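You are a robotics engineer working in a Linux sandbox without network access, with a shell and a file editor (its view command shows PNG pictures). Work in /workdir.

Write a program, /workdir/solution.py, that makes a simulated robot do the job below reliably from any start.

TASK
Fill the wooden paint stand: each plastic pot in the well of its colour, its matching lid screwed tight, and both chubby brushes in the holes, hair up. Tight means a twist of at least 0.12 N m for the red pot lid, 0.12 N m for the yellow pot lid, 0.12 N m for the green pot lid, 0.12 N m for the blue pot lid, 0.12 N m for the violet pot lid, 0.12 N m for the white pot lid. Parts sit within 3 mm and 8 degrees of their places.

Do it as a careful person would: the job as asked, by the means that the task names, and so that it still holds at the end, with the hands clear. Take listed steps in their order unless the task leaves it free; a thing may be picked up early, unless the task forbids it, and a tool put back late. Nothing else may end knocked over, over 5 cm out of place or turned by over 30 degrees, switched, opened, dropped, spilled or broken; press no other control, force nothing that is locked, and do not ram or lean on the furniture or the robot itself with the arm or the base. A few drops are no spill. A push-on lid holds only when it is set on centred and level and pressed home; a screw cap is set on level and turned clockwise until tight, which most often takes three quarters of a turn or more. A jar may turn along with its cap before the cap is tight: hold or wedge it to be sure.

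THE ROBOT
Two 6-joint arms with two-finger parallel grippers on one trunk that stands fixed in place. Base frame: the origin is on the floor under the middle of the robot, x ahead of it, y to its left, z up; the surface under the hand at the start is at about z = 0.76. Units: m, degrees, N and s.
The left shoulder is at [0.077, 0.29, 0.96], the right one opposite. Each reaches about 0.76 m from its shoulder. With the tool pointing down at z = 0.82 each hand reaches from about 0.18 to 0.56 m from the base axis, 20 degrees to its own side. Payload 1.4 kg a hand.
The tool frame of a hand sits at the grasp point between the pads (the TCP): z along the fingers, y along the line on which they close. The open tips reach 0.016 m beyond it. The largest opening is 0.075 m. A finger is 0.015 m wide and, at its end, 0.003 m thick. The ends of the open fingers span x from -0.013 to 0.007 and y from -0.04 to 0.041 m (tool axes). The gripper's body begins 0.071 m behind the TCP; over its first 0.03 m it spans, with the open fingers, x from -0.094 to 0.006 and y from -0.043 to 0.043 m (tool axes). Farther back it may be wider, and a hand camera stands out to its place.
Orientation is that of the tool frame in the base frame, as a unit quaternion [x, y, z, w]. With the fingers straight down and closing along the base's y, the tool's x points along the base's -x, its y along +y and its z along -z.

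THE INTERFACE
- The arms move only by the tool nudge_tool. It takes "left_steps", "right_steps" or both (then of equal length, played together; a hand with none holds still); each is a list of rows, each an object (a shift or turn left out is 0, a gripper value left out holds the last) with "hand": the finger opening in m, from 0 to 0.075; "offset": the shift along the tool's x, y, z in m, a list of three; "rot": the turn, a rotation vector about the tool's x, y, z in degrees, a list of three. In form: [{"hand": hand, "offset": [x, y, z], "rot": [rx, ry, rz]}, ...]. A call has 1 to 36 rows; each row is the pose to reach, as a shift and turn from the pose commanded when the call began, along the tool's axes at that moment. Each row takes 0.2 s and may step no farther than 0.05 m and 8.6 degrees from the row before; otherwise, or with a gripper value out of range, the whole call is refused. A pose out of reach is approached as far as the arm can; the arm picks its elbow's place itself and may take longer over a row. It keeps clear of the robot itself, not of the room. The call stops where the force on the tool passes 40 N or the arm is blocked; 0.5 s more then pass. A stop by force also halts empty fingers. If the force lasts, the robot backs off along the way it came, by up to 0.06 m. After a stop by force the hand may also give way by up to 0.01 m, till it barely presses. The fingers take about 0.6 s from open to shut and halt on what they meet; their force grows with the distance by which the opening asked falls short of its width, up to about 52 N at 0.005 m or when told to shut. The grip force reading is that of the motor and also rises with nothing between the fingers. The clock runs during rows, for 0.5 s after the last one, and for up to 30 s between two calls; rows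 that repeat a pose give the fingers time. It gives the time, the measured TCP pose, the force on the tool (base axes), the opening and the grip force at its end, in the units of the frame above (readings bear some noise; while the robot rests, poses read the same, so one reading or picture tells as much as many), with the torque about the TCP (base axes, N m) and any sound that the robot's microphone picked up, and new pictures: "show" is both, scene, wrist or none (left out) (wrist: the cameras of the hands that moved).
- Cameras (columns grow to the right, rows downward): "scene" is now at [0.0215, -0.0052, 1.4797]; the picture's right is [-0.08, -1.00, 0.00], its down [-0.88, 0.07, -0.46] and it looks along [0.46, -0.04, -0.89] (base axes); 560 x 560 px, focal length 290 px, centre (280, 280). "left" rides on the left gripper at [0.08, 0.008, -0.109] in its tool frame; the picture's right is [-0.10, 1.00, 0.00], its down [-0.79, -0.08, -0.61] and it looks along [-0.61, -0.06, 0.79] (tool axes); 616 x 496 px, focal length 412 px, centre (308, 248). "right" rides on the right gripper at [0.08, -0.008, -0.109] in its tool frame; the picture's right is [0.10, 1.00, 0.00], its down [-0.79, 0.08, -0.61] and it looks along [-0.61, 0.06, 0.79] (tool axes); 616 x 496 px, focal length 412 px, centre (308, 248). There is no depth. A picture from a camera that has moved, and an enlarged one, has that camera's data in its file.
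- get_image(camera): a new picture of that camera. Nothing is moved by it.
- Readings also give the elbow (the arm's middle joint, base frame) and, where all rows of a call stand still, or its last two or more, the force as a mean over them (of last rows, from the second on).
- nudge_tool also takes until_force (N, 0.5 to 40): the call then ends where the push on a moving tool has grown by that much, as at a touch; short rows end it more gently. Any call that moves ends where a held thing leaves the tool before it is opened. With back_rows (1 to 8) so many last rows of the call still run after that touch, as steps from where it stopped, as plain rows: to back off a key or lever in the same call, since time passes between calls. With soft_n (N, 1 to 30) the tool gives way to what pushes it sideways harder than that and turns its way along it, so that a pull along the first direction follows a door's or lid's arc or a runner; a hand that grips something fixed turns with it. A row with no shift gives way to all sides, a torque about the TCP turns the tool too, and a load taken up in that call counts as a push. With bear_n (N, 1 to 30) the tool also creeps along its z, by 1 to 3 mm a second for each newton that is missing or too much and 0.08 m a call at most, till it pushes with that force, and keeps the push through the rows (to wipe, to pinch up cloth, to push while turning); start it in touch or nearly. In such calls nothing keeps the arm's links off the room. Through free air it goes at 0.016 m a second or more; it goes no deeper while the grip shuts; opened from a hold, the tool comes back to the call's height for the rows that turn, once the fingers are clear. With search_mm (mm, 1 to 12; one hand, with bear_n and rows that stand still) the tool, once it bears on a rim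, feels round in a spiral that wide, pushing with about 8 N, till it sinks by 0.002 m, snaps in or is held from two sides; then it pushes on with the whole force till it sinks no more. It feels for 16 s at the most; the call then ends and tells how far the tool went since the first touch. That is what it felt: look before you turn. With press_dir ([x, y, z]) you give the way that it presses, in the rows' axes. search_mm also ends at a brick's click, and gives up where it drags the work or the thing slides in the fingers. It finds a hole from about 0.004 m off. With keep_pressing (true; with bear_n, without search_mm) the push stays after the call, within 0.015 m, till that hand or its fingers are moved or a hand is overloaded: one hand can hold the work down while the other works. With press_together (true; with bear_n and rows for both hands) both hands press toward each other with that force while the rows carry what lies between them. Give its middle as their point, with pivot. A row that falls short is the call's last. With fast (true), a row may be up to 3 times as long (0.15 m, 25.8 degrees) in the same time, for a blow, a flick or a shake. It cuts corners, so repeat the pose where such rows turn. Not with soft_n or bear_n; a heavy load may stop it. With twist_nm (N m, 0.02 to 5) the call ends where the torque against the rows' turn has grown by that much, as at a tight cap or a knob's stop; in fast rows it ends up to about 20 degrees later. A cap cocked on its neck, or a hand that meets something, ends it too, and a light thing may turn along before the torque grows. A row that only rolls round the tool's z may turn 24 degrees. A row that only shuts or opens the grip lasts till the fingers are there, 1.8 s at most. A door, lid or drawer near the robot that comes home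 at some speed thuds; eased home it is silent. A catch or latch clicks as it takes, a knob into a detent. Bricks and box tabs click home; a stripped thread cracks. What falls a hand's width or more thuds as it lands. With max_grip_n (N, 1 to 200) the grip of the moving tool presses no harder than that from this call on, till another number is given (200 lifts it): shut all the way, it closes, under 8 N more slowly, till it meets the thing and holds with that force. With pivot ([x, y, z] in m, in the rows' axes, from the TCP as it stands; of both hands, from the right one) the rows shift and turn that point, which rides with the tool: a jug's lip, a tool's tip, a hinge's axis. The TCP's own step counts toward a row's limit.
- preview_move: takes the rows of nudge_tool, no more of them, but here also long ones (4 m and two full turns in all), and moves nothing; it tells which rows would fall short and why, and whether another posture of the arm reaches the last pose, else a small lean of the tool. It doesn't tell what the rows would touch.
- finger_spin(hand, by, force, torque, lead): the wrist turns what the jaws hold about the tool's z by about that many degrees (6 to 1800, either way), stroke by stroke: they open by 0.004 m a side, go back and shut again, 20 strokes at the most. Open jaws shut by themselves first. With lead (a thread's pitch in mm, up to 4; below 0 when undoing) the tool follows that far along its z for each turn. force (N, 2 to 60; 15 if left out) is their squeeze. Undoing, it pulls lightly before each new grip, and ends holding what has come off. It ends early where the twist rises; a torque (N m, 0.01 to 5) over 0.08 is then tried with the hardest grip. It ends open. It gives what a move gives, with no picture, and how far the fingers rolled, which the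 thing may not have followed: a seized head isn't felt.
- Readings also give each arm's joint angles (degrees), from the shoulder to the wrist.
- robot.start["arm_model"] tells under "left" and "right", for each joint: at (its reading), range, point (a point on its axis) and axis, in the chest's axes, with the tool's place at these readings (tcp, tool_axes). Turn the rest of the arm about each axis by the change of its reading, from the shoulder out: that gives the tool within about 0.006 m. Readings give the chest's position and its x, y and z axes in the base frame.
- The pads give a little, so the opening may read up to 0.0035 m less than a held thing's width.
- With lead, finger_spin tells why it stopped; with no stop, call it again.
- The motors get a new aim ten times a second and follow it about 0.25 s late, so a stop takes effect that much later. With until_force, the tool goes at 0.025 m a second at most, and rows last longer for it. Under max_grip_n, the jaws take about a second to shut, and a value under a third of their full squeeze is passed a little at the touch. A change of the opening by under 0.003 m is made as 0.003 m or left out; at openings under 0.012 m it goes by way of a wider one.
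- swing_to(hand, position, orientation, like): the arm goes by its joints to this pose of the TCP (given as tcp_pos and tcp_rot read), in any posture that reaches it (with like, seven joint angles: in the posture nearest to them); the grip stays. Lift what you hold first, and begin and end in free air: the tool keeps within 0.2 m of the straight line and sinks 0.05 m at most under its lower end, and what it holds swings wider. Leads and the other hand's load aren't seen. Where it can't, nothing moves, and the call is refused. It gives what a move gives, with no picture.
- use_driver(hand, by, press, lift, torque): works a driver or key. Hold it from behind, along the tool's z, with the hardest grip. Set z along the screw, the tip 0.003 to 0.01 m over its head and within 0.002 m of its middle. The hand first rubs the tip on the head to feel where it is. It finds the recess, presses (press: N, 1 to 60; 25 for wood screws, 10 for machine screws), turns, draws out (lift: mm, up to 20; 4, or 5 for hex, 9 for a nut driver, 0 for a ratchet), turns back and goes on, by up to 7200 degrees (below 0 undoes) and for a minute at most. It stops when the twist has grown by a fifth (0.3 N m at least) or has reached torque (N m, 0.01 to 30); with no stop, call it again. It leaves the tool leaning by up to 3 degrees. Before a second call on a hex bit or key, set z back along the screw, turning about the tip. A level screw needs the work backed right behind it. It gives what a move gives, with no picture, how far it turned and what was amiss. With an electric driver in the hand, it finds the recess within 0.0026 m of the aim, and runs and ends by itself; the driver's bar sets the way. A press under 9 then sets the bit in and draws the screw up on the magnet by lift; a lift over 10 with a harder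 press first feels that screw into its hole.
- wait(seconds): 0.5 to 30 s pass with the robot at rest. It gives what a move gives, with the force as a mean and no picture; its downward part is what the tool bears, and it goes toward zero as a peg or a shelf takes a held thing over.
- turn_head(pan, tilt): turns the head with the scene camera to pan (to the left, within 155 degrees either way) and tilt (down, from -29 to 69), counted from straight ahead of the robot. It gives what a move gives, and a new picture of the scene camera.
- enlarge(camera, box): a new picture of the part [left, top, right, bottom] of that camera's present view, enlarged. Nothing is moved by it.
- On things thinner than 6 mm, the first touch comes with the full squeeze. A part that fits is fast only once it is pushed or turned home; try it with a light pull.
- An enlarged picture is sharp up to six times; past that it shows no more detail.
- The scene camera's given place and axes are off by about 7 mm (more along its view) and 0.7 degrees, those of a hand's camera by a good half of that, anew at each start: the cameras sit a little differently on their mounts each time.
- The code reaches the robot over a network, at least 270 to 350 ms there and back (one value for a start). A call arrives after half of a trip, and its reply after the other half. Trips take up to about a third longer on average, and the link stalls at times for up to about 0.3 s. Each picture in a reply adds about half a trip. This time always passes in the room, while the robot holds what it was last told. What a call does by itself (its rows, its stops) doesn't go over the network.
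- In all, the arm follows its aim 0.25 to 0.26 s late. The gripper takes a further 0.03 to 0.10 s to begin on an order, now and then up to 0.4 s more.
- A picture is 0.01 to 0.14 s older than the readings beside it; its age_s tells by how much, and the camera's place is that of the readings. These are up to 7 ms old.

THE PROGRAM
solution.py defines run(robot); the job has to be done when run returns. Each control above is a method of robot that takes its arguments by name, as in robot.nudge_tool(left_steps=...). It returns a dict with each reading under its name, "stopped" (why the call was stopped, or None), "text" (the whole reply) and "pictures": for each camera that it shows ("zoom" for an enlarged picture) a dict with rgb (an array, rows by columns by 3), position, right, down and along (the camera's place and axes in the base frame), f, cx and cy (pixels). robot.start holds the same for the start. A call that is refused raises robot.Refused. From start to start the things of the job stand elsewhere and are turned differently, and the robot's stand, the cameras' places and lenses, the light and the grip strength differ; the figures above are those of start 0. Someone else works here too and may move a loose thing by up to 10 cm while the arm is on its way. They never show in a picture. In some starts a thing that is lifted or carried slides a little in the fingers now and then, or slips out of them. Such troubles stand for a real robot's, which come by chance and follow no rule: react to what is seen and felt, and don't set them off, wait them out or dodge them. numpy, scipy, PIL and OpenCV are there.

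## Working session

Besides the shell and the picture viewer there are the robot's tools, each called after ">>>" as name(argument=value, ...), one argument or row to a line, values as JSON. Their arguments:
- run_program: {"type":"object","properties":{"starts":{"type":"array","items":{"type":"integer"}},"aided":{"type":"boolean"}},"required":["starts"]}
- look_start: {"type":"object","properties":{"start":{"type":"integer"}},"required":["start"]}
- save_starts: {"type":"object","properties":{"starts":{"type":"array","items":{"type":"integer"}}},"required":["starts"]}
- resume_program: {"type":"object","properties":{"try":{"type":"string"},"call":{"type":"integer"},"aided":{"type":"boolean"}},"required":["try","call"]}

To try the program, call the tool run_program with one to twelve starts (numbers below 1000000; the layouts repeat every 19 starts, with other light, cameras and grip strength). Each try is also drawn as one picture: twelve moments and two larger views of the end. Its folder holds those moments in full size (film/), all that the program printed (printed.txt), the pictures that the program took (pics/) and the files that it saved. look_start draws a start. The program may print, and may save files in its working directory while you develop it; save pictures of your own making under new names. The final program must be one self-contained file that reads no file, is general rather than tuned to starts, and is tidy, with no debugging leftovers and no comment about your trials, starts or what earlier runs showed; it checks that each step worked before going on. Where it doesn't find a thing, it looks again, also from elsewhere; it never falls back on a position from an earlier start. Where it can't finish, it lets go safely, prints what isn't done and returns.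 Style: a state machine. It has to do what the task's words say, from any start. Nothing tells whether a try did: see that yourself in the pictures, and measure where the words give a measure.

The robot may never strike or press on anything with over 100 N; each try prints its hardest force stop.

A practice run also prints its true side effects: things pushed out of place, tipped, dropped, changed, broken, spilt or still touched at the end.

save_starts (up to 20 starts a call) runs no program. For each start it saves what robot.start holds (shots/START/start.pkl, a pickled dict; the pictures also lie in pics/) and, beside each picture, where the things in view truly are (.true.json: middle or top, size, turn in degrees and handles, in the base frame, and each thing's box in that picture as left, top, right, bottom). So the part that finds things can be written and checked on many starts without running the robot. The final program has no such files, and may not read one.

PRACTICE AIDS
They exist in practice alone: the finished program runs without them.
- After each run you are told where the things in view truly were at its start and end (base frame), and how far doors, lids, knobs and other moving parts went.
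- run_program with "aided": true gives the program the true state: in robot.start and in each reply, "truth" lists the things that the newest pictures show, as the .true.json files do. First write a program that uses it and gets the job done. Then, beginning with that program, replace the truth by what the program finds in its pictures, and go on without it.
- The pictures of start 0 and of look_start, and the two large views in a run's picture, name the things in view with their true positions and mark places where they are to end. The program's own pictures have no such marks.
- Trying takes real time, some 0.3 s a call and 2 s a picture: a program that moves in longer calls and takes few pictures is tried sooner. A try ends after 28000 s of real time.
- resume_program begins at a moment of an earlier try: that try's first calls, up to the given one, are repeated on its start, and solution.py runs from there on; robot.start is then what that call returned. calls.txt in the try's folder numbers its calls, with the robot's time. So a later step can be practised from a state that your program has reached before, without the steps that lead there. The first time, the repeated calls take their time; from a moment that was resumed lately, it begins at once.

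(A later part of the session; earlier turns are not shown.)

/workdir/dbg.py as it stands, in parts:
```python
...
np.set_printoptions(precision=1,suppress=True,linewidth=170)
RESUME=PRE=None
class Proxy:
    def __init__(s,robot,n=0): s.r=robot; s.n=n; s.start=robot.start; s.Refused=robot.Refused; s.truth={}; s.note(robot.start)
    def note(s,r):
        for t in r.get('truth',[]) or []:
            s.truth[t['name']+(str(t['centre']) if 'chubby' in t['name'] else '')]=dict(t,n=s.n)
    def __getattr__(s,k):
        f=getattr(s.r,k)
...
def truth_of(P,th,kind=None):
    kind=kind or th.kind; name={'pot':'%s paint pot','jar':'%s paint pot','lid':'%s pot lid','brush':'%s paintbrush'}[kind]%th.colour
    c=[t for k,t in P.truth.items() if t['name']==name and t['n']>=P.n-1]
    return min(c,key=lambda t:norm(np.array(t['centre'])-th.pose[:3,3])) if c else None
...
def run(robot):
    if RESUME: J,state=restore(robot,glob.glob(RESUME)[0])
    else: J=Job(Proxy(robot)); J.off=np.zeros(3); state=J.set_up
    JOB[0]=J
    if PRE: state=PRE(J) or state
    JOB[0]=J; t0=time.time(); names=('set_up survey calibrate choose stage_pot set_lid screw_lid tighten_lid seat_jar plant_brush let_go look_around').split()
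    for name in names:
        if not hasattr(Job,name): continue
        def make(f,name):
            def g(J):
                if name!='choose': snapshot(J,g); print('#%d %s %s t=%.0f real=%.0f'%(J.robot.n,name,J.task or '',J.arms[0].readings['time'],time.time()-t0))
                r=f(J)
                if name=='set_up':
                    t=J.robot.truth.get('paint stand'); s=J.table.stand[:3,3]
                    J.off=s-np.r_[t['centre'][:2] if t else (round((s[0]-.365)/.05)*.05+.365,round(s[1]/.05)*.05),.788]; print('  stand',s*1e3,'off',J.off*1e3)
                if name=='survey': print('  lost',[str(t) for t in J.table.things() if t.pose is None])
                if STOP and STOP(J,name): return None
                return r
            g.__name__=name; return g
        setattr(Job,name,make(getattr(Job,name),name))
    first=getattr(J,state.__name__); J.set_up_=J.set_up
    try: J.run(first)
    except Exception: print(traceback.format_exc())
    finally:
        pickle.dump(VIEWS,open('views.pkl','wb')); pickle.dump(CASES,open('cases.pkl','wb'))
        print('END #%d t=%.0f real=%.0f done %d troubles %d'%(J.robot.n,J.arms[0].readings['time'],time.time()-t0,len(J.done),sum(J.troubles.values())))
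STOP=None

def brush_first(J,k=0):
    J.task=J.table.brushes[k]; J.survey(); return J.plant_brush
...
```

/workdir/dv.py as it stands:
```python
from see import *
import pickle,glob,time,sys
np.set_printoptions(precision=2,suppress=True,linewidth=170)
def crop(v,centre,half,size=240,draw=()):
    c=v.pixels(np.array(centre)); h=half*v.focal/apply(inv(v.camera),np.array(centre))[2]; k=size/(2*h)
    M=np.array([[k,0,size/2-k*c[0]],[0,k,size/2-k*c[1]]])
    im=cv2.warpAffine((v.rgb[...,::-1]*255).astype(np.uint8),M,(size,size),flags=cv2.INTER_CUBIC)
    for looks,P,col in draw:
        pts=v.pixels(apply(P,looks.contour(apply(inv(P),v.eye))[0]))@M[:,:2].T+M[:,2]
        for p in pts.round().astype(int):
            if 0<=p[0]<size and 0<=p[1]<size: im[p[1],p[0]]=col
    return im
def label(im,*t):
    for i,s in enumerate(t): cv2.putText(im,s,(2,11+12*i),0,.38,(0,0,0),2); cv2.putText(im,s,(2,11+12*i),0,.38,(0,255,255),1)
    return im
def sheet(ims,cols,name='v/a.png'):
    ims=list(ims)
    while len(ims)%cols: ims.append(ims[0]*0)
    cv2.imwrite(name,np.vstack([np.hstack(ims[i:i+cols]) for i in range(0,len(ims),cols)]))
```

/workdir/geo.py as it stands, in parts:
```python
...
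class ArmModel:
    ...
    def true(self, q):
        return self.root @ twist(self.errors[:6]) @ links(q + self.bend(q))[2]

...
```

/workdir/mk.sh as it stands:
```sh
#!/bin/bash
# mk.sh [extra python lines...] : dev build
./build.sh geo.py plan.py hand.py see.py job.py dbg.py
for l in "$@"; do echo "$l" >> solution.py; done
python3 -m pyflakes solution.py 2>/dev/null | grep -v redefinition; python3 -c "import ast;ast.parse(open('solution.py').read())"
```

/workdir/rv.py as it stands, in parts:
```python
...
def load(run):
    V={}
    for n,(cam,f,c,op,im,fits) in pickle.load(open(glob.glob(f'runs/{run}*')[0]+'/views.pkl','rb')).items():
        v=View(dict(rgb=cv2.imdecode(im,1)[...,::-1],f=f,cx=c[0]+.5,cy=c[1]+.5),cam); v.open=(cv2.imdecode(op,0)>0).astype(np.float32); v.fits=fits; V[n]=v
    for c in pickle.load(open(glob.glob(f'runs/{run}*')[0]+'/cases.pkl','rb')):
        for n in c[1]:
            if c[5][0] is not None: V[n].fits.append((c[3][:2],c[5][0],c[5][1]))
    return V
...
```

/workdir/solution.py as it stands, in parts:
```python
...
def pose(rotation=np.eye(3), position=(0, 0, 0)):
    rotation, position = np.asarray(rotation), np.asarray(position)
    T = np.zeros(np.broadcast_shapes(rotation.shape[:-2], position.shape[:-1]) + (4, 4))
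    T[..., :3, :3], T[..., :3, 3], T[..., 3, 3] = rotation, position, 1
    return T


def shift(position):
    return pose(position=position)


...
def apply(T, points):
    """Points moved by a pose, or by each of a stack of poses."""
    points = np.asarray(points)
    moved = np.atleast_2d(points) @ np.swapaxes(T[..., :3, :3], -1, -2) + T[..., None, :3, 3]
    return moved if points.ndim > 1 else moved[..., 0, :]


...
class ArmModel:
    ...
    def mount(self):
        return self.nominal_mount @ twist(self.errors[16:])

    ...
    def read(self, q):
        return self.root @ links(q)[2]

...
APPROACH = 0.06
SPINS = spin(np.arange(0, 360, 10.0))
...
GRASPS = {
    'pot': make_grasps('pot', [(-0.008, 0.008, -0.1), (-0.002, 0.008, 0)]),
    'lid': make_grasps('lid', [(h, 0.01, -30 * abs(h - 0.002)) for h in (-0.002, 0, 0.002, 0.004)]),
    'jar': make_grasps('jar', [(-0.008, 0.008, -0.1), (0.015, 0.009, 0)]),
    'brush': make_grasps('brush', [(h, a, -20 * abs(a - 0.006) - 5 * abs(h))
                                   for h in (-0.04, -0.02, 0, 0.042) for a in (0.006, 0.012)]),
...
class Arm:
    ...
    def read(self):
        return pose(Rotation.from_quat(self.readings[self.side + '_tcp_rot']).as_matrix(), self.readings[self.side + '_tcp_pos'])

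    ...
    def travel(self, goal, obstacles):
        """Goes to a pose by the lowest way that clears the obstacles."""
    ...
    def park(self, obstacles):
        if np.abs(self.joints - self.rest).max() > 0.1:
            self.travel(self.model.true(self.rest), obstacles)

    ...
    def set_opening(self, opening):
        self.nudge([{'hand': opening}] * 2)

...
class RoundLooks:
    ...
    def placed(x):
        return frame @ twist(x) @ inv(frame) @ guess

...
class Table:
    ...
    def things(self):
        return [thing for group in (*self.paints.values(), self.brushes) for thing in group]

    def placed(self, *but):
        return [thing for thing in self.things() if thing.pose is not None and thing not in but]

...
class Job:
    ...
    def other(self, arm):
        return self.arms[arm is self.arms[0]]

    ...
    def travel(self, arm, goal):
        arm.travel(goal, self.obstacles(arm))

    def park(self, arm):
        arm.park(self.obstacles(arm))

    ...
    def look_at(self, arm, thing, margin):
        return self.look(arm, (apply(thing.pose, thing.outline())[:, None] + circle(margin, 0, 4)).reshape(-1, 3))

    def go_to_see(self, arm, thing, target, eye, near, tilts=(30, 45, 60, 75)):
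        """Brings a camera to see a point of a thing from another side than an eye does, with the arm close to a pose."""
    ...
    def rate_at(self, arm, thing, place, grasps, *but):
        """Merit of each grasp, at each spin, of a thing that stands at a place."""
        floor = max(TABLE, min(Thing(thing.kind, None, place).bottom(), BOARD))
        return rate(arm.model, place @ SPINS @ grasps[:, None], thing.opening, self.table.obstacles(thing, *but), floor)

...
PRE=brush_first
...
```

>>> resume_program(
  try="021_start2",
  call=51,
  aided=true,
)

```text
start 2: the program ran to its end; ended at 320 s after 80 calls; force stops 0; side effects: none; picture: runs/027_start2/film.png
truly, at the start (base frame, m): red paint pot middle [0.461, 0.356, 0.787], turned 59.0 degrees; yellow paint pot middle [0.359, 0.438, 0.787], turned 10.0 degrees; green paint pot middle [0.318, 0.256, 0.787], turned -175.0 degrees; blue paint pot middle [0.476, 0.289, 0.787], turned 36.0 degrees; violet paint pot middle [0.345, 0.381, 0.787], turned -25.0 degrees; white paint pot middle [0.473, 0.43, 0.787], turned -160.0 degrees; chubby paintbrush middle [0.397, 0.192, 0.784], turned -94.0 degrees; chubby paintbrush middle [0.407, -0.176, 0.784], turned -93.0 degrees; red pot lid middle [0.318, -0.223, 0.774], turned 175.0 degrees; yellow pot lid middle [0.475, -0.428, 0.772], turned 179.0 degrees; green pot lid middle [0.405, -0.241, 0.774], turned -7.0 degrees; blue pot lid middle [0.432, -0.318, 0.774], turned 113.0 degrees; violet pot lid middle [0.464, -0.257, 0.774], turned 92.0 degrees; white pot lid middle [0.34, -0.403, 0.774], turned 37.0 degrees; paint stand middle [0.415, 0.0, 0.774], turned -90.0 degrees; paint pot board middle [0.405, 0.305, 0.771],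 turned -94.0 degrees
truly, at the end (base frame, m): red paint pot middle [0.461, 0.356, 0.787], turned 59.0 degrees; yellow paint pot middle [0.359, 0.438, 0.787], turned 10.0 degrees; blue paint pot middle [0.476, 0.289, 0.787], turned 36.0 degrees; violet paint pot middle [0.345, 0.381, 0.787], turned -25.0 degrees; white paint pot middle [0.473, 0.43, 0.787], turned -160.0 degrees; chubby paintbrush middle [0.385, -0.101, 0.845], turned -89.0 degrees; chubby paintbrush middle [0.456, -0.1, 0.845], turned -47.0 degrees; red pot lid middle [0.318, -0.223, 0.774], turned 175.0 degrees; yellow pot lid middle [0.475, -0.428, 0.772], turned 179.0 degrees; green pot lid middle [0.405, -0.241, 0.774], turned -7.0 degrees; blue pot lid middle [0.432, -0.318, 0.774], turned 113.0 degrees; violet pot lid middle [0.464, -0.257, 0.774], turned 92.0 degrees; white pot lid middle [0.34, -0.403, 0.774], turned 37.0 degrees; paint stand middle [0.415, 0.0, 0.774], turned -90.0 degrees; lid board middle [0.402, -0.287, 0.771], turned -93.0 degrees; wide flat paintbrush middle [0.563, -0.119, 0.794], turned 64.0 degrees
#54 plant_brush chubby brush t=136 real=0
  #59 rest chubby brush 1 [ 414.  -176.3  781. ] m0.71 err [ 3.  -4.7 -3. ] tilt 90/90
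  #62 rest chubby brush 2 [ 411.7 -173.3  784.3] m0.72 err [ 0.7 -1.7  0.3] tilt 90/90
  #69 take right chubby brush grip [41.2 -0.  16.6] lean -83/0.0 w 10.1
  #79 anchor [ 0.7  3.1 -1.4] [-0.2  0.1  0.2]
  #82 anchor [-1.7  2.5 -1.2] [-0.  -0.1  0.2]
  #82 held right chubby brush 2 moved [-0.2 -1.   0.8] 0.2 deg m0.80 err [ 1.   0.8 -1. ] tilt 0/0
  #88 INSERT right chubby brush True [ 1.7  1.6 -1.2] tilt 1.6 grip [41.  -1.  17.5] lean -82/0.2 w 10.1
  SEATED chubby brush off [ 0.4 -0.2  1. ] tilt 0
#91 survey chubby brush t=222 real=40
  lost []
#96 plant_brush chubby brush t=232 real=49
  #101 rest chubby brush 1 [400.1 201.6 783.1] m0.69 err [-0.9  5.2 -0.9] tilt 90/90
  #104 rest chubby brush 2 [398.9 198.9 784.6] m0.78 err [-2.1  2.5  0.6] tilt 90/90
  #111 take left chubby brush grip [40.7 -0.   5.3] lean -90/0.0 w 10.3
  #120 anchor [-0.4 -1.1  1.2] [ 0.3  0.1 -0. ]
  #123 anchor [ 0.3 -0.2  1.4] [ 0.2 -0.1  0. ]
  #123 held left chubby brush 2 moved [3.2 2.2 0.2] 0.4 deg m0.60 err [ 1.  -0.3 -2.9] tilt 0/1
  #128 INSERT left chubby brush True [ 0.7 -1.4 -1.8] tilt 0.9 grip [43.9  2.2  5.5] lean -90/0.4 w 10.1
  SEATED chubby brush off [-0.6 -0.8  1. ] tilt 0
END #131 t=319 real=87 done 2 troubles 0
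```

```bash
cd /workdir && python3 - <<'E'
import glob,json
for s in range(19):
    T={}
    for f in glob.glob(f'shots/{s}/pics/*.true.json'):
        d=json.load(open(f)); d=d if isinstance(d,list) else d.get('things',d)
        for t in d: T[t['name']+(str(t['centre']) if 'chubby' in t['name'] else '')]=t
    st=T.get('paint stand'); print(s,st and st['centre'][:2],'tilted:',[(t['name'],t['tilt']) for t in T.values() if ('pot' in t['name']) and t['tilt']>8])
E
./mk.sh
```

```text
0 [0.415, -0.05] tilted: [('yellow paint pot', 90), ('green paint pot', 20), ('white paint pot', 20), ('violet pot lid', 19), ('white pot lid', 18)]
1 [0.465, -0.1] tilted: [('yellow paint pot', 18), ('yellow pot lid', 15), ('green pot lid', 16), ('violet pot lid', 20)]
2 [0.415, 0.0] tilted: [('yellow pot lid', 19)]
3 [0.415, 0.05] tilted: [('red paint pot', 19), ('yellow paint pot', 19), ('white paint pot', 18), ('blue pot lid', 20), ('violet pot lid', 19)]
4 [0.515, 0.05] tilted: [('red paint pot', 90), ('yellow pot lid', 14), ('green pot lid', 16), ('white pot lid', 16)]
5 [0.365, -0.1] tilted: [('red paint pot', 18), ('yellow paint pot', 20), ('white paint pot', 20)]
6 None tilted: [('yellow paint pot', 18), ('blue pot lid', 18), ('violet pot lid', 19), ('white pot lid', 19)]
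7 [0.415, -0.05] tilted: [('blue paint pot', 18), ('violet paint pot', 18), ('red pot lid', 18), ('yellow pot lid', 22), ('white pot lid', 19)]
8 [0.415, -0.05] tilted: [('blue paint pot', 20), ('green pot lid', 22), ('white pot lid', 21)]
9 None tilted: [('yellow paint pot', 20), ('red pot lid', 18), ('green pot lid', 20), ('violet pot lid', 19), ('white pot lid', 18)]
10 [0.465, 0.0] tilted: [('red paint pot', 90), ('white paint pot', 19), ('white pot lid', 25)]
11 [0.365, 0.05] tilted: [('violet pot lid', 26), ('white pot lid', 23)]
12 [0.465, 0.05] tilted: [('violet paint pot', 18), ('red pot lid', 18), ('yellow pot lid', 26), ('blue pot lid', 23)]
13 [0.465, -0.1] tilted: [('green pot lid', 17)]
14 [0.415, -0.05] tilted: [('violet pot lid', 17)]
15 [0.415, -0.05] tilted: [('red paint pot', 90), ('white paint pot', 22), ('violet pot lid', 21)]
16 None tilted: [('red paint pot', 20), ('yellow paint pot', 20), ('violet paint pot', 90), ('yellow pot lid', 27), ('blue pot lid', 17), ('white pot lid', 15)]
17 [0.415, 0.0] tilted: [('violet paint pot', 17), ('yellow pot lid', 19), ('green pot lid', 19)]
18 [0.515, -0.05] tilted: [('yellow paint pot', 22), ('white paint pot', 19), ('green pot lid', 17), ('blue pot lid', 20), ('white pot lid', 20)]
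```

>>> run_program(
  starts=[2,5],
  aided=true,
)

```text
start 2: the program ran to its end; ended at 2186 s after 1074 calls; force stops 0; side effects: sheet was pushed out of place; picture: runs/028_start2/film.png
truly, at the start (base frame, m): red paint pot middle [0.461, 0.356, 0.787], turned 59.0 degrees; yellow paint pot middle [0.359, 0.438, 0.787], turned 10.0 degrees; green paint pot middle [0.318, 0.256, 0.787], turned -175.0 degrees; blue paint pot middle [0.476, 0.289, 0.787], turned 36.0 degrees; violet paint pot middle [0.345, 0.381, 0.787], turned -25.0 degrees; white paint pot middle [0.473, 0.43, 0.787], turned -160.0 degrees; chubby paintbrush middle [0.397, 0.192, 0.784], turned -94.0 degrees; chubby paintbrush middle [0.407, -0.176, 0.784], turned -93.0 degrees; red pot lid middle [0.318, -0.223, 0.774], turned 175.0 degrees; yellow pot lid middle [0.475, -0.428, 0.772], turned 179.0 degrees; green pot lid middle [0.405, -0.241, 0.774], turned -7.0 degrees; blue pot lid middle [0.432, -0.318, 0.774], turned 113.0 degrees; violet pot lid middle [0.464, -0.257, 0.774], turned 92.0 degrees; white pot lid middle [0.34, -0.403, 0.774], turned 37.0 degrees; paint stand middle [0.415, 0.0, 0.774], turned -90.0 degrees; paint pot board middle [0.405, 0.305, 0.771], turned -94.0 degrees
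truly, at the end (base frame, m): red paint pot middle [0.461, 0.087, 0.794], turned 49.0 degrees; green paint pot middle [0.281, -0.002, 0.779], turned 178.0 degrees; chubby paintbrush middle [0.285, 0.101, 0.766], turned 0.0 degrees; chubby paintbrush middle [0.282, -0.099, 0.766], turned 180.0 degrees; red pot lid middle [0.461, 0.087, 0.809], turned 76.0 degrees; yellow pot lid middle [0.389, 0.087, 0.809], turned -136.0 degrees; green pot lid middle [0.281, -0.002, 0.794], turned -126.0 degrees; blue pot lid middle [0.389, 0.023, 0.809], turned -161.0 degrees; violet pot lid middle [0.46, -0.042, 0.809], turned 0.0 degrees; white pot lid middle [0.339, -0.404, 0.774], turned 37.0 degrees; paint stand middle [0.415, 0.0, 0.774], turned -90.0 degrees; lid board middle [0.402, -0.288, 0.771], turned -93.0 degrees; wide flat paintbrush middle [0.563, -0.119, 0.794], turned 64.0 degrees; violet paint jar middle [0.605, -0.017, 0.779], turned -98.0 degrees; mixing cup middle [0.582, -0.086, 0.775], turned -91.0 degrees; grass painting middle [0.611, -0.001, 0.76], its own corners [[0.537, 0.103, 0.76], [0.54, -0.108, 0.76], [0.688, -0.105, 0.76], [0.687, 0.105, 0.76]], 100% lying open
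truly, parts that move: pen drawer slides from 0 (shut) to 320 (open) mm: 0 at the start, 0 to 0 on the way, 0 at the end; spare paint drawer slides from 0 (shut) to 320 (open) mm: 0 at the start, 0 to 0 on the way, 0 at the end
lt 90/90
  #903 take left blue jar grip [-0.7  0.  15.6] lean -180/-0.0 w 34.6
  twists 35 2 0 5 0 5 2 4 5 9 4 18 14 16 21 17 23 17 19 18 29 33 43
#943 seat_jar blue t=1914 real=925
  #947 held right blue jar 1 moved [0.2 0.  0.2] 0.2 deg m0.75 err [-1.8  0.7 -2.5] tilt 0/1
  #949 anchor [ 1.6 -1.   0.5] [-0.  -0.1 -0.1]
  #957 INSERT right blue jar True [ 0.3  0.4 -2.2] tilt 0.2 grip [ 0.4 -0.4 25.7] lean 3/0.1 w 35.5
  SEATED blue jar off [0.1 1.2 0. ] tilt 0
#960 survey blue t=1943 real=945
  lost []
#965 stage_pot white t=1951 real=951
  #969 rest white pot 1 [477.  437.  789.5] m0.57 err [-0.   2.6  2.5] tilt 83/0
  #971 nudge_tool stopped in row 14 (left hand): the arm was blocked (hand on something outside); the commanded pose is now the measured one []
trouble: the left arm stopped in row 14 (left hand): the arm was blocked (hand on something outside); the commanded pose is now the measured one
#971 let_go white t=1973 real=961
#973 survey white t=1976 real=962
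  lost []
#978 plant_brush chubby brush t=1979 real=969
  #984 rest chubby brush 1 [ 417.7 -181.8  775.8] m0.68 err [  5.7 -10.2  -8.2] tilt 89/90
  #987 rest chubby brush 2 [ 411.6 -174.4  784.3] m0.66 err [-0.3 -2.8  0.3] tilt 90/90
  #994 take right chubby brush grip [40.7 -0.  16.3] lean -82/0.0 w 10.1
  #1003 nudge_tool stopped in row 2 (left hand): the arm was blocked; the commanded pose is now the measured one []
trouble: the left arm stopped in row 2 (left hand): the arm was blocked; the commanded pose is now the measured one
#1003 let_go chubby brush t=2034 real=999
  #1006 nudge_tool stopped in row 24 (left hand): the arm was blocked; the commanded pose is now the measured one []
trouble: the left arm stopped in row 24 (left hand): the arm was blocked; the commanded pose is now the measured one
#1006 let_go chubby brush t=2043 real=1010
#1017 survey chubby brush t=2066 real=1022
  lost []
#1022 plant_brush chubby brush t=2074 real=1028
  #1027 rest chubby brush 1 [416.6 218.3 785.1] m0.84 err [-2.4  3.9  1.1] tilt 91/90
  #1030 rest chubby brush 2 [417.9 217.9 785.7] m0.81 err [-1.   3.4  1.7] tilt 90/90
  #1037 take left chubby brush grip [40.   0.  17.1] lean -82/-0.0 w 10.1
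  #1046 anchor [-0.9 -0.9  1.8] [ 0.2 -0.   0. ]
trouble: the stand is not where it was
#1050 let_go chubby brush t=2134 real=1059
#1062 survey chubby brush t=2160 real=1072
  lost []
#1068 seat_jar green t=2169 real=1078
trouble: the green jar is not where it was
END #1074 t=2185 real=1083 done 4 troubles 6

start 5: the program ran to its end; ended at 1921 s after 930 calls; force stops 0; side effects: pots brush2 is still touched; picture: runs/028_start5/film.png
truly, at the start (base frame, m): red paint pot middle [0.235, 0.271, 0.783], turned 1.0 degrees; yellow paint pot middle [0.241, 0.205, 0.783], turned -2.0 degrees; green paint pot middle [0.383, 0.16, 0.787], turned 30.0 degrees; blue paint pot middle [0.259, 0.337, 0.787], turned 16.0 degrees; violet paint pot middle [0.322, 0.28, 0.787], turned -18.0 degrees; white paint pot middle [0.441, 0.341, 0.783], turned -172.0 degrees; chubby paintbrush middle [0.35, 0.105, 0.784], turned -87.0 degrees; chubby paintbrush middle [0.298, -0.289, 0.784], turned -84.0 degrees; red pot lid middle [0.235, -0.38, 0.774], turned -11.0 degrees; yellow pot lid middle [0.34, -0.527, 0.774], turned 129.0 degrees; green pot lid middle [0.375, -0.409, 0.774], turned 1.0 degrees; blue pot lid middle [0.271, -0.431, 0.774], turned -84.0 degrees; violet pot lid middle [0.299, -0.349, 0.774], turned -75.0 degrees; white pot lid middle [0.235, -0.491, 0.774], turned -89.0 degrees; paint stand middle [0.365, -0.1, 0.774], turned -90.0 degrees; paint pot board middle [0.344, 0.218, 0.771], turned -87.0 degrees
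truly, at the end (base frame, m): green paint pot middle [0.383, 0.16, 0.787], turned 30.0 degrees; blue paint pot middle [0.339, -0.079, 0.794], turned -28.0 degrees; violet paint pot middle [0.41, -0.142, 0.794], turned 125.0 degrees; white paint pot middle [0.441, 0.341, 0.783], turned -172.0 degrees; chubby paintbrush middle [0.405, -0.2, 0.845], turned -89.0 degrees; chubby paintbrush middle [0.336, -0.203, 0.883], turned -10.0 degrees; red pot lid middle [0.41, -0.014, 0.809], turned -80.0 degrees; yellow pot lid middle [0.339, -0.013, 0.809], turned 86.0 degrees; green pot lid middle [0.375, -0.409, 0.774], turned 1.0 degrees; blue pot lid middle [0.339, -0.079, 0.809], turned -156.0 degrees; violet pot lid middle [0.41, -0.142, 0.809], turned 27.0 degrees; white pot lid middle [0.235, -0.491, 0.774], turned -89.0 degrees; paint stand middle [0.365, -0.1, 0.774], turned -90.0 degrees; wide flat paintbrush middle [0.513, -0.219, 0.794], turned 64.0 degrees; lid board middle [0.31, -0.399, 0.771], turned -84.0 degrees; mixing cup middle [0.532, -0.186, 0.775], turned -91.0 degrees
[-0.4 -0.2 23.8] lean 2/-0.3 w 35.4
  SEATED blue jar off [ 0.1 -0.9  0. ] tilt 0
#781 survey blue t=1599 real=796
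  lost []
#786 stage_pot white t=1608 real=801
  #790 rest white pot 1 [427.5 347.9 779.4] m0.59 err [-0.7  0.1 -3.6] tilt 86/20
trouble: the white pot is not where it was
#795 let_go white t=1634 real=815
#797 survey white t=1638 real=817
  lost []
#802 plant_brush chubby brush t=1648 real=826
trouble: the chubby brush is not where it was
#807 let_go chubby brush t=1663 real=832
#809 survey chubby brush t=1666 real=833
  lost []
#814 plant_brush chubby brush t=1674 real=839
  #818 rest chubby brush 1 [335.3 102.7 780.5] m0.70 err [-2.  -9.  -3.5] tilt 90/90
  #821 rest chubby brush 2 [334.3 111.7 784.8] m0.79 err [-3.  -0.1  0.8] tilt 89/90
  #828 take left chubby brush grip [40.8 -0.   9.6] lean -82/-0.0 w 10.2
  #837 anchor [-1.1 -0.5 -0.3] [ 0.2 -0.1  0.1]
  #841 anchor [-1.2  0.8  0.5] [0.2 0.1 0.2]
  #841 held left chubby brush 2 moved [4.5 0.1 0.8] 0.8 deg m0.70 err [ 0.8  0.5 -6.8] tilt 1/1
  #846 INSERT left chubby brush True [ 0.6 -0.6 -4.2] tilt 0.3 grip [45.3  0.1 10.5] lean -83/0.3 w 10.2
  SEATED chubby brush off [ 0.6 -0.2  1. ] tilt 0
#849 survey chubby brush t=1754 real=884
  lost []
#854 stage_pot green t=1765 real=891
trouble: the green pot is not where it was
#858 let_go green t=1779 real=899
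#860 survey green t=1783 real=900
  lost []
#864 stage_pot white t=1788 real=905
  #868 rest white pot 1 [427.4 349.3 785.3] m0.82 err [-0.8  1.5  2.3] tilt 21/20
trouble: the white pot is not where it was
#873 let_go white t=1814 real=919
#875 survey white t=1818 real=920
  lost []
#880 plant_brush chubby brush t=1824 real=926
  #885 rest chubby brush 1 [ 286.7 -283.3  784.3] m0.81 err [ 1.4 -1.1  0.3] tilt 91/90
  #888 rest chubby brush 2 [ 285.6 -283.3  784.3] m0.81 err [ 0.3 -1.   0.3] tilt 90/90
  #895 take right chubby brush grip [38.9 -0.  22.9] lean -67/-0.0 w 10.2
  #905 anchor [0.  0.7 0.9] [-0.1 -0.3  0.1]
  #908 anchor [0.1 0.2 0.8] [ 0.  -0.4  0. ]
  #908 held right chubby brush 2 moved [0.1 1.1 0.2] 3.4 deg m0.85 err [-0.5  1.1 -1.8] tilt 4/0
  #914 INSERT right chubby brush False [ 4.8 10.1 20.1] tilt 6.0 grip [39.   1.1 23.1] lean -69/3.0 w 10.2
  #921 anchor [ 1.4 -1.3 -0.6] [-0.2  0.  -0.1]
  #924 anchor [ 1.1 -0.4  0. ] [-0.2  0.   0. ]
  #924 held right chubby brush 2 moved [ 2.2  1.3 -5.2] 8.6 deg m0.81 err [-0.9  2.7 -2.2] tilt 10/9
trouble: the stand is not where it was
END #930 t=1920 real=986 done 5 troubles 6
```

```bash
cd /workdir; grep -v -E "held|anchor| rest " runs/028_start2/printed.txt | cut -c1-170 | head -90
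```

```text
#0 set_up  t=0 real=0
  stand [419.    4.5 788. ] off [4.  4.5 0. ]
#6 survey  t=15 real=6
  lost []
#9 calibrate  t=15 real=18
#30 calibrate  t=83 real=37
#51 stage_pot red t=137 real=55
  #65 take left red pot grip [0.3 0.  5.4] lean -0/-0.0 w 34.3
  #77 down left [284.2 -36.4 779. ]
#77 set_lid red t=185 real=76
  #95 take right red lid grip [ 0.4 -0.  12.1] lean -0/0.0 w 35.5
  #112 INSERT right red lid True [-0.8  1.2 -1.2] tilt 0.2 grip [-0.  -0.4 11.6] lean -2/0.4 w 35.5
#114 screw_lid red t=253 real=105
#157 tighten_lid red t=360 real=154
  #175 take left red jar grip [-0.   0.  15.6] lean 180/0.0 w 34.6
  twists 18 0 9 7 12 11 9 17 12 17 24 16 24 20 19 21 22 34 48
#198 seat_jar red t=435 real=193
  #208 down right [284.    3.6 779. ]
  #226 take left red jar grip [ 2.2 -0.  23.4] lean -7/0.0 w 35.8
  #241 INSERT left red jar True [ 0.4  0.3 -2.5] tilt 0.2 grip [ 0.2 -0.1 25.9] lean -6/0.5 w 35.8
  SEATED red jar off [ 1.5 -0.3  0. ] tilt 0
#244 survey red t=526 real=235
  lost []
#249 stage_pot green t=534 real=242
  #265 take left green pot grip [ 0.3 -0.   5.5] lean 0/-0.0 w 34.6
  #277 down left [284.2 -36.4 779. ]
#277 set_lid green t=591 real=265
  #294 take right green lid grip [-0.4  0.  11.8] lean 0/0.0 w 35.5
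  #310 INSERT right green lid True [ 0.4  0.3 -1.8] tilt 0.1 grip [-0.1 -0.3 12.5] lean -1/-0.3 w 35.5
#312 screw_lid green t=658 real=294
#354 tighten_lid green t=757 real=335
  #371 take left green jar grip [-0.2  0.  15.4] lean -180/0.0 w 34.3
  twists 17 0 8 6 12 13 11 12 14 17 15 15 18 19 20 25 24 40
#393 seat_jar green t=830 real=376
  #403 down right [284.    3.6 779. ]
trouble: the green jar is not where it was
#414 let_go green t=882 real=399
#416 survey green t=886 real=400
  lost []
#421 stage_pot violet t=895 real=407
  #436 take left violet pot grip [-1.4 -0.   4.6] lean 0/-0.0 w 34.8
  #448 down left [284.5 -86.4 779. ]
#448 set_lid violet t=947 real=430
  #465 take right violet lid grip [-0.2  0.  12.4] lean 0/-0.0 w 35.5
  #481 INSERT right violet lid True [-0.6 -0.  -1.9] tilt 0.1 grip [-1.5 -0.3 12. ] lean -2/-0.3 w 35.5
#483 screw_lid violet t=1012 real=458
#526 tighten_lid violet t=1112 real=500
  #543 take left violet jar grip [-0.1  0.  15.8] lean 180/-0.0 w 34.6
  twists 37 4 5 5 2 3 3 6 5 8 11 18 16 15 19 16 22 19 22 22 23 24 40
#585 seat_jar violet t=1208 real=552
  #599 INSERT right violet jar True [-0.7  0.9 -1.6] tilt 0.3 grip [-1.1 -0.1 26. ] lean 2/-0.7 w 35.5
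  SEATED violet jar off [-0.3 -0.3  0. ] tilt 0
#602 survey violet t=1237 real=569
  lost []
#608 stage_pot yellow t=1252 real=578
  #622 take left yellow pot grip [-0.7  0.   4.2] lean 0/-0.0 w 34.3
  #635 down left [284.5 -86.4 779. ]
#635 set_lid yellow t=1306 real=601
  #651 take right yellow lid grip [ 1.   0.  13.7] lean -23/0.0 w 35.8
  #667 INSERT right yellow lid True [ 0.8  1.2 -1. ] tilt 0.3 grip [ 0.  -0.3 14.2] lean -23/-0.6 w 35.8
#669 screw_lid yellow t=1370 real=631
#713 tighten_lid yellow t=1481 real=684
  #730 take left yellow jar grip [ 0.8  0.  15.2] lean 180/0.0 w 34.6
  twists 25 3 1 4 2 0 2 0 4 3 5 10 6 15 11 18 17 19 17 22 17 24 36
#760 seat_jar yellow t=1564 real=733
  #774 INSERT right yellow jar True [-0.1 -0.1 -2.1] tilt 0.1 grip [-2.5 -0.4 26.3] lean 3/0.7 w 35.8
  SEATED yellow jar off [0.5 0.2 0. ] tilt 0
#777 survey yellow t=1593 real=752
  lost []
#782 stage_pot blue t=1602 real=758
  #796 take left blue pot grip [0.7 0.  6.3] lean -0/-0.0 w 34.6
  #808 down left [284.5 -86.4 779. ]
#808 set_lid blue t=1650 real=780
  #824 take right blue lid grip [ 0.3 -0.  12.1] lean -0/-0.0 w 35.8
  #840 INSERT right blue lid True [-0.2  1.  -1.2] tilt 0.2 grip [ 0.5 -0.3 12. ] lean -2/0.3 w 35.8
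#842 screw_lid blue t=1711 real=808
#886 tighten_lid blue t=1819 real=862
  #903 take left blue jar grip [-0.7  0.  15.6] lean -180/-0.0 w 34.6
  twists 35 2 0 5 0 5 2 4 5 9 4 18 14 16 21 17 23 17 19 18 29 33 43
#943 seat_jar blue t=1914 real=925
  #957 INSERT right blue jar True [ 0.3  0.4 -2.2] tilt 0.2 grip [ 0.4 -0.4 25.7] lean 3/0.1 w 35.5
  SEATED blue jar off [0.1 1.2 0. ] tilt 0
#960 survey blue t=1943 real=945
  lost []
#965 stage_pot white t=1951 real=951
  #971 nudge_tool stopped in row 14 (left hand): the arm was blocked (hand on something outside); the commanded pose is now the measured one []
trouble: the left arm stopped in row 14 (left hand): the arm was blocked (hand on something outside); the commanded pose is now the measured one
#971 let_go white t=1973 real=961
#973 survey white t=1976 real=962
  lost []
```

```bash
cd /workdir && grep -E -B2 "^trouble" runs/028_start5/printed.txt | cut -c1-150 | head -12;  python3 rv.py 028_start2 405-414 966-969 980-984 1046-1050 1070-1074
```

```text
#224 stage_pot green t=490 real=223
  #229 rest green pot 1 [368.3 165.5 788.7] m0.54 err [-2.  -1.3  1.7] tilt 0/0
trouble: the green pot is not where it was
--
#786 stage_pot white t=1608 real=801
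  #790 rest white pot 1 [427.5 347.9 779.4] m0.59 err [-0.7  0.1 -3.6] tilt 86/20
trouble: the white pot is not where it was
--
  lost []
#802 plant_brush chubby brush t=1648 real=826
trouble: the chubby brush is not where it was
--
```

View /workdir/v/a.png

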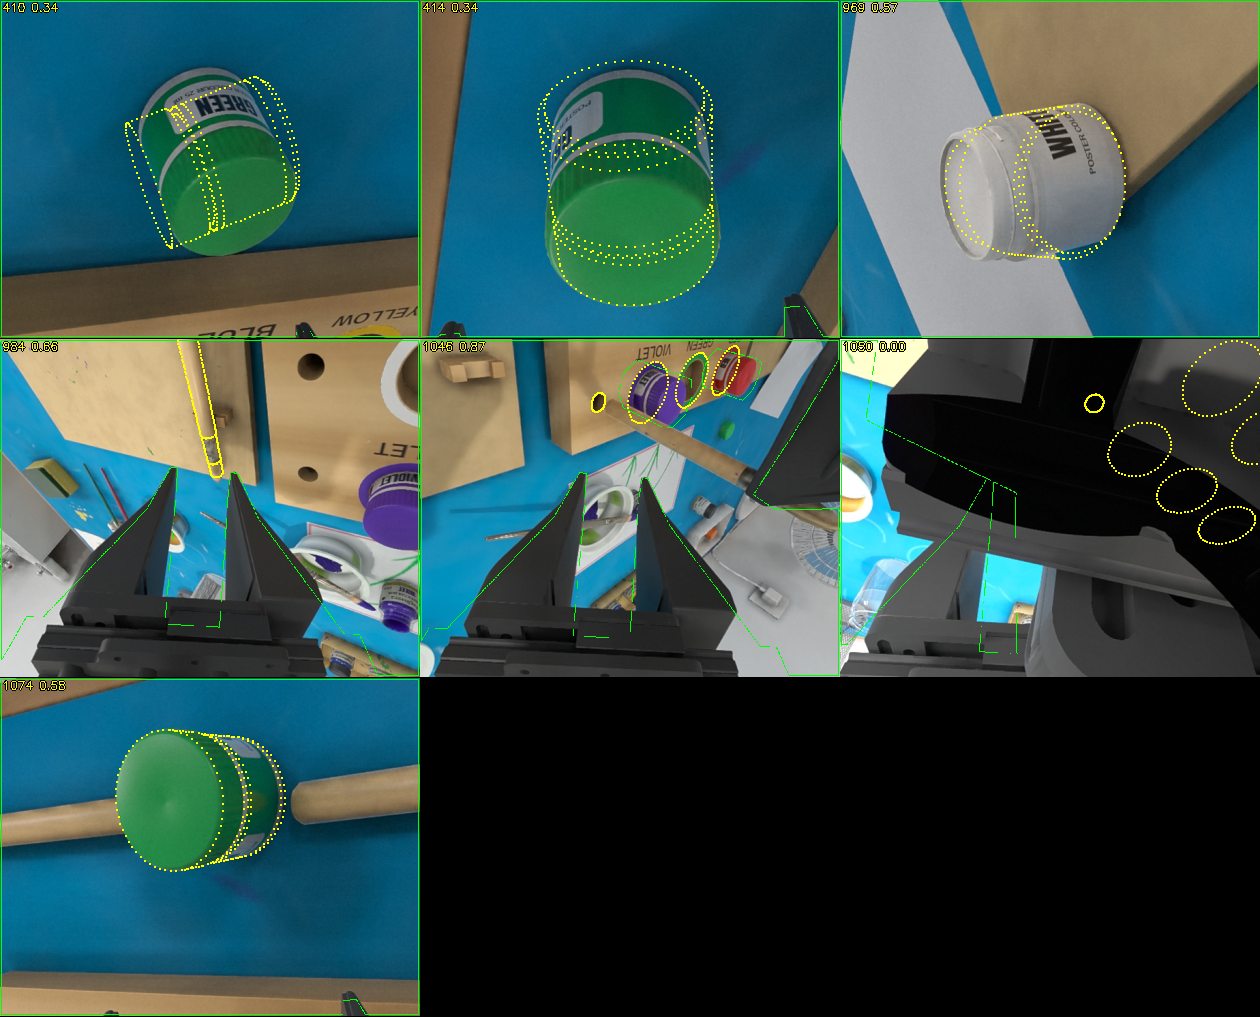

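```bash
cd /workdir && python3 rv.py 028_start5 229-233 790-795 804-807 856-858 868-873 905-908 921-930
```

```text
(no output)
```

View /workdir/v/a.png

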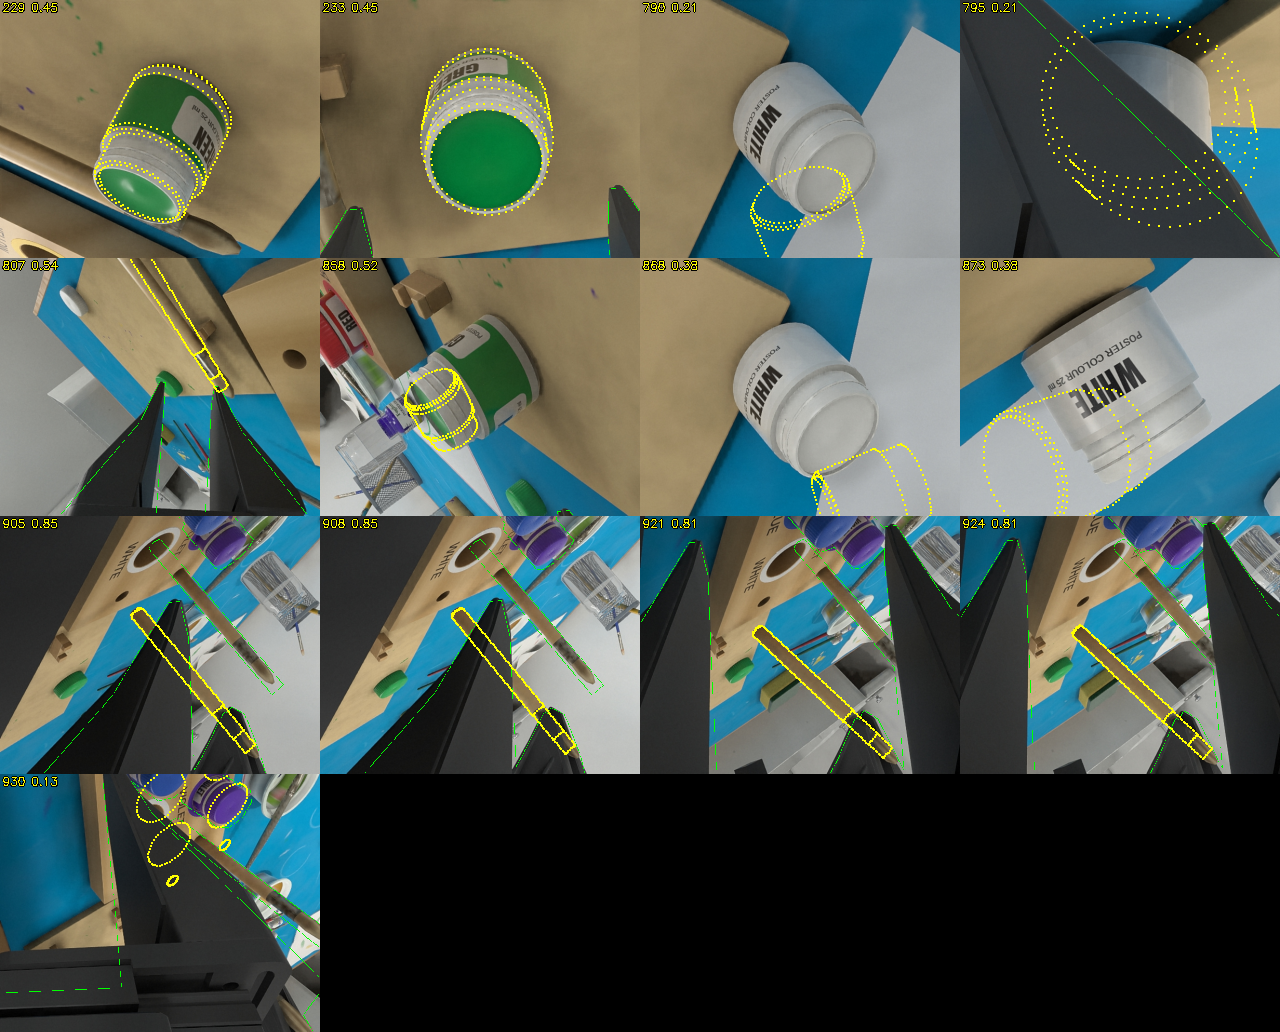

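```bash
cd /workdir && python3 - <<'E'
s=open('dbg.py').read()
s=s.replace("RESUME=PRE=None\n","""RESUME=PRE=None
import builtins
LOG=[]
def print(*a):
    LOG.append(' '.join(str(x) for x in a)); open('log.txt','a').write(LOG[-1]+'\\n')
""")
s=s.replace("sum(J.troubles.values())))\nSTOP=None","sum(J.troubles.values())))\n        builtins.print('\\n'.join([l[:110] if 'Traceback' not in l else l[-500:] for l in LOG if l.startswith(('trouble','Traceback','END','not done'))][-9:]))\nSTOP=None")
open('dbg.py','w').write(s)
E
cat > x4.py <<'E'
def choose(J):
    DATA=[]
    for th in sorted(J.table.placed(),key=lambda t:-t.pose[1,3]):
        try:
            grasps,merits=GRASPS[th.kind]
            totals=np.array([J.rate_at(arm,th,th.pose,grasps)+merits[:,None] for arm in J.arms])
            if not np.isfinite(totals.max()): print('trouble: no grasp',th); continue
            side,g,sp=np.unravel_index(totals.argmax(),totals.shape); arm=J.arms[side]; J.park(J.other(arm))
            tool=th.pose@SPINS[sp]@grasps[g]; back=shift(-APPROACH*Z); arm.set_opening(th.opening)
            J.go_to_see(arm,th,th.pose[:3,3],apply(tool@back,arm.model.mount[:3,3]),tool@back)
            a=J.look_at(arm,th,0.025); t=truth_of(J.robot,th)
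            J.travel(arm,shift(.01*Z)@tool@back); b=J.look_at(arm,th,0.016); t=truth_of(J.robot,th) or t
            DATA.append(dict(kind=th.kind,colour=th.colour,prior=th.pose,views=(a.n,b.n),truth=t,off=J.off,stand=J.table.stand))
        except Trouble as e: print('trouble:',th,e)
    pickle.dump(DATA,open('data.pkl','wb')); print('END lost',[str(t) for t in J.table.things() if t.pose is None])
Job.choose=choose
E
./mk.sh; cat x4.py >> solution.py
```

```text
(no output)
```

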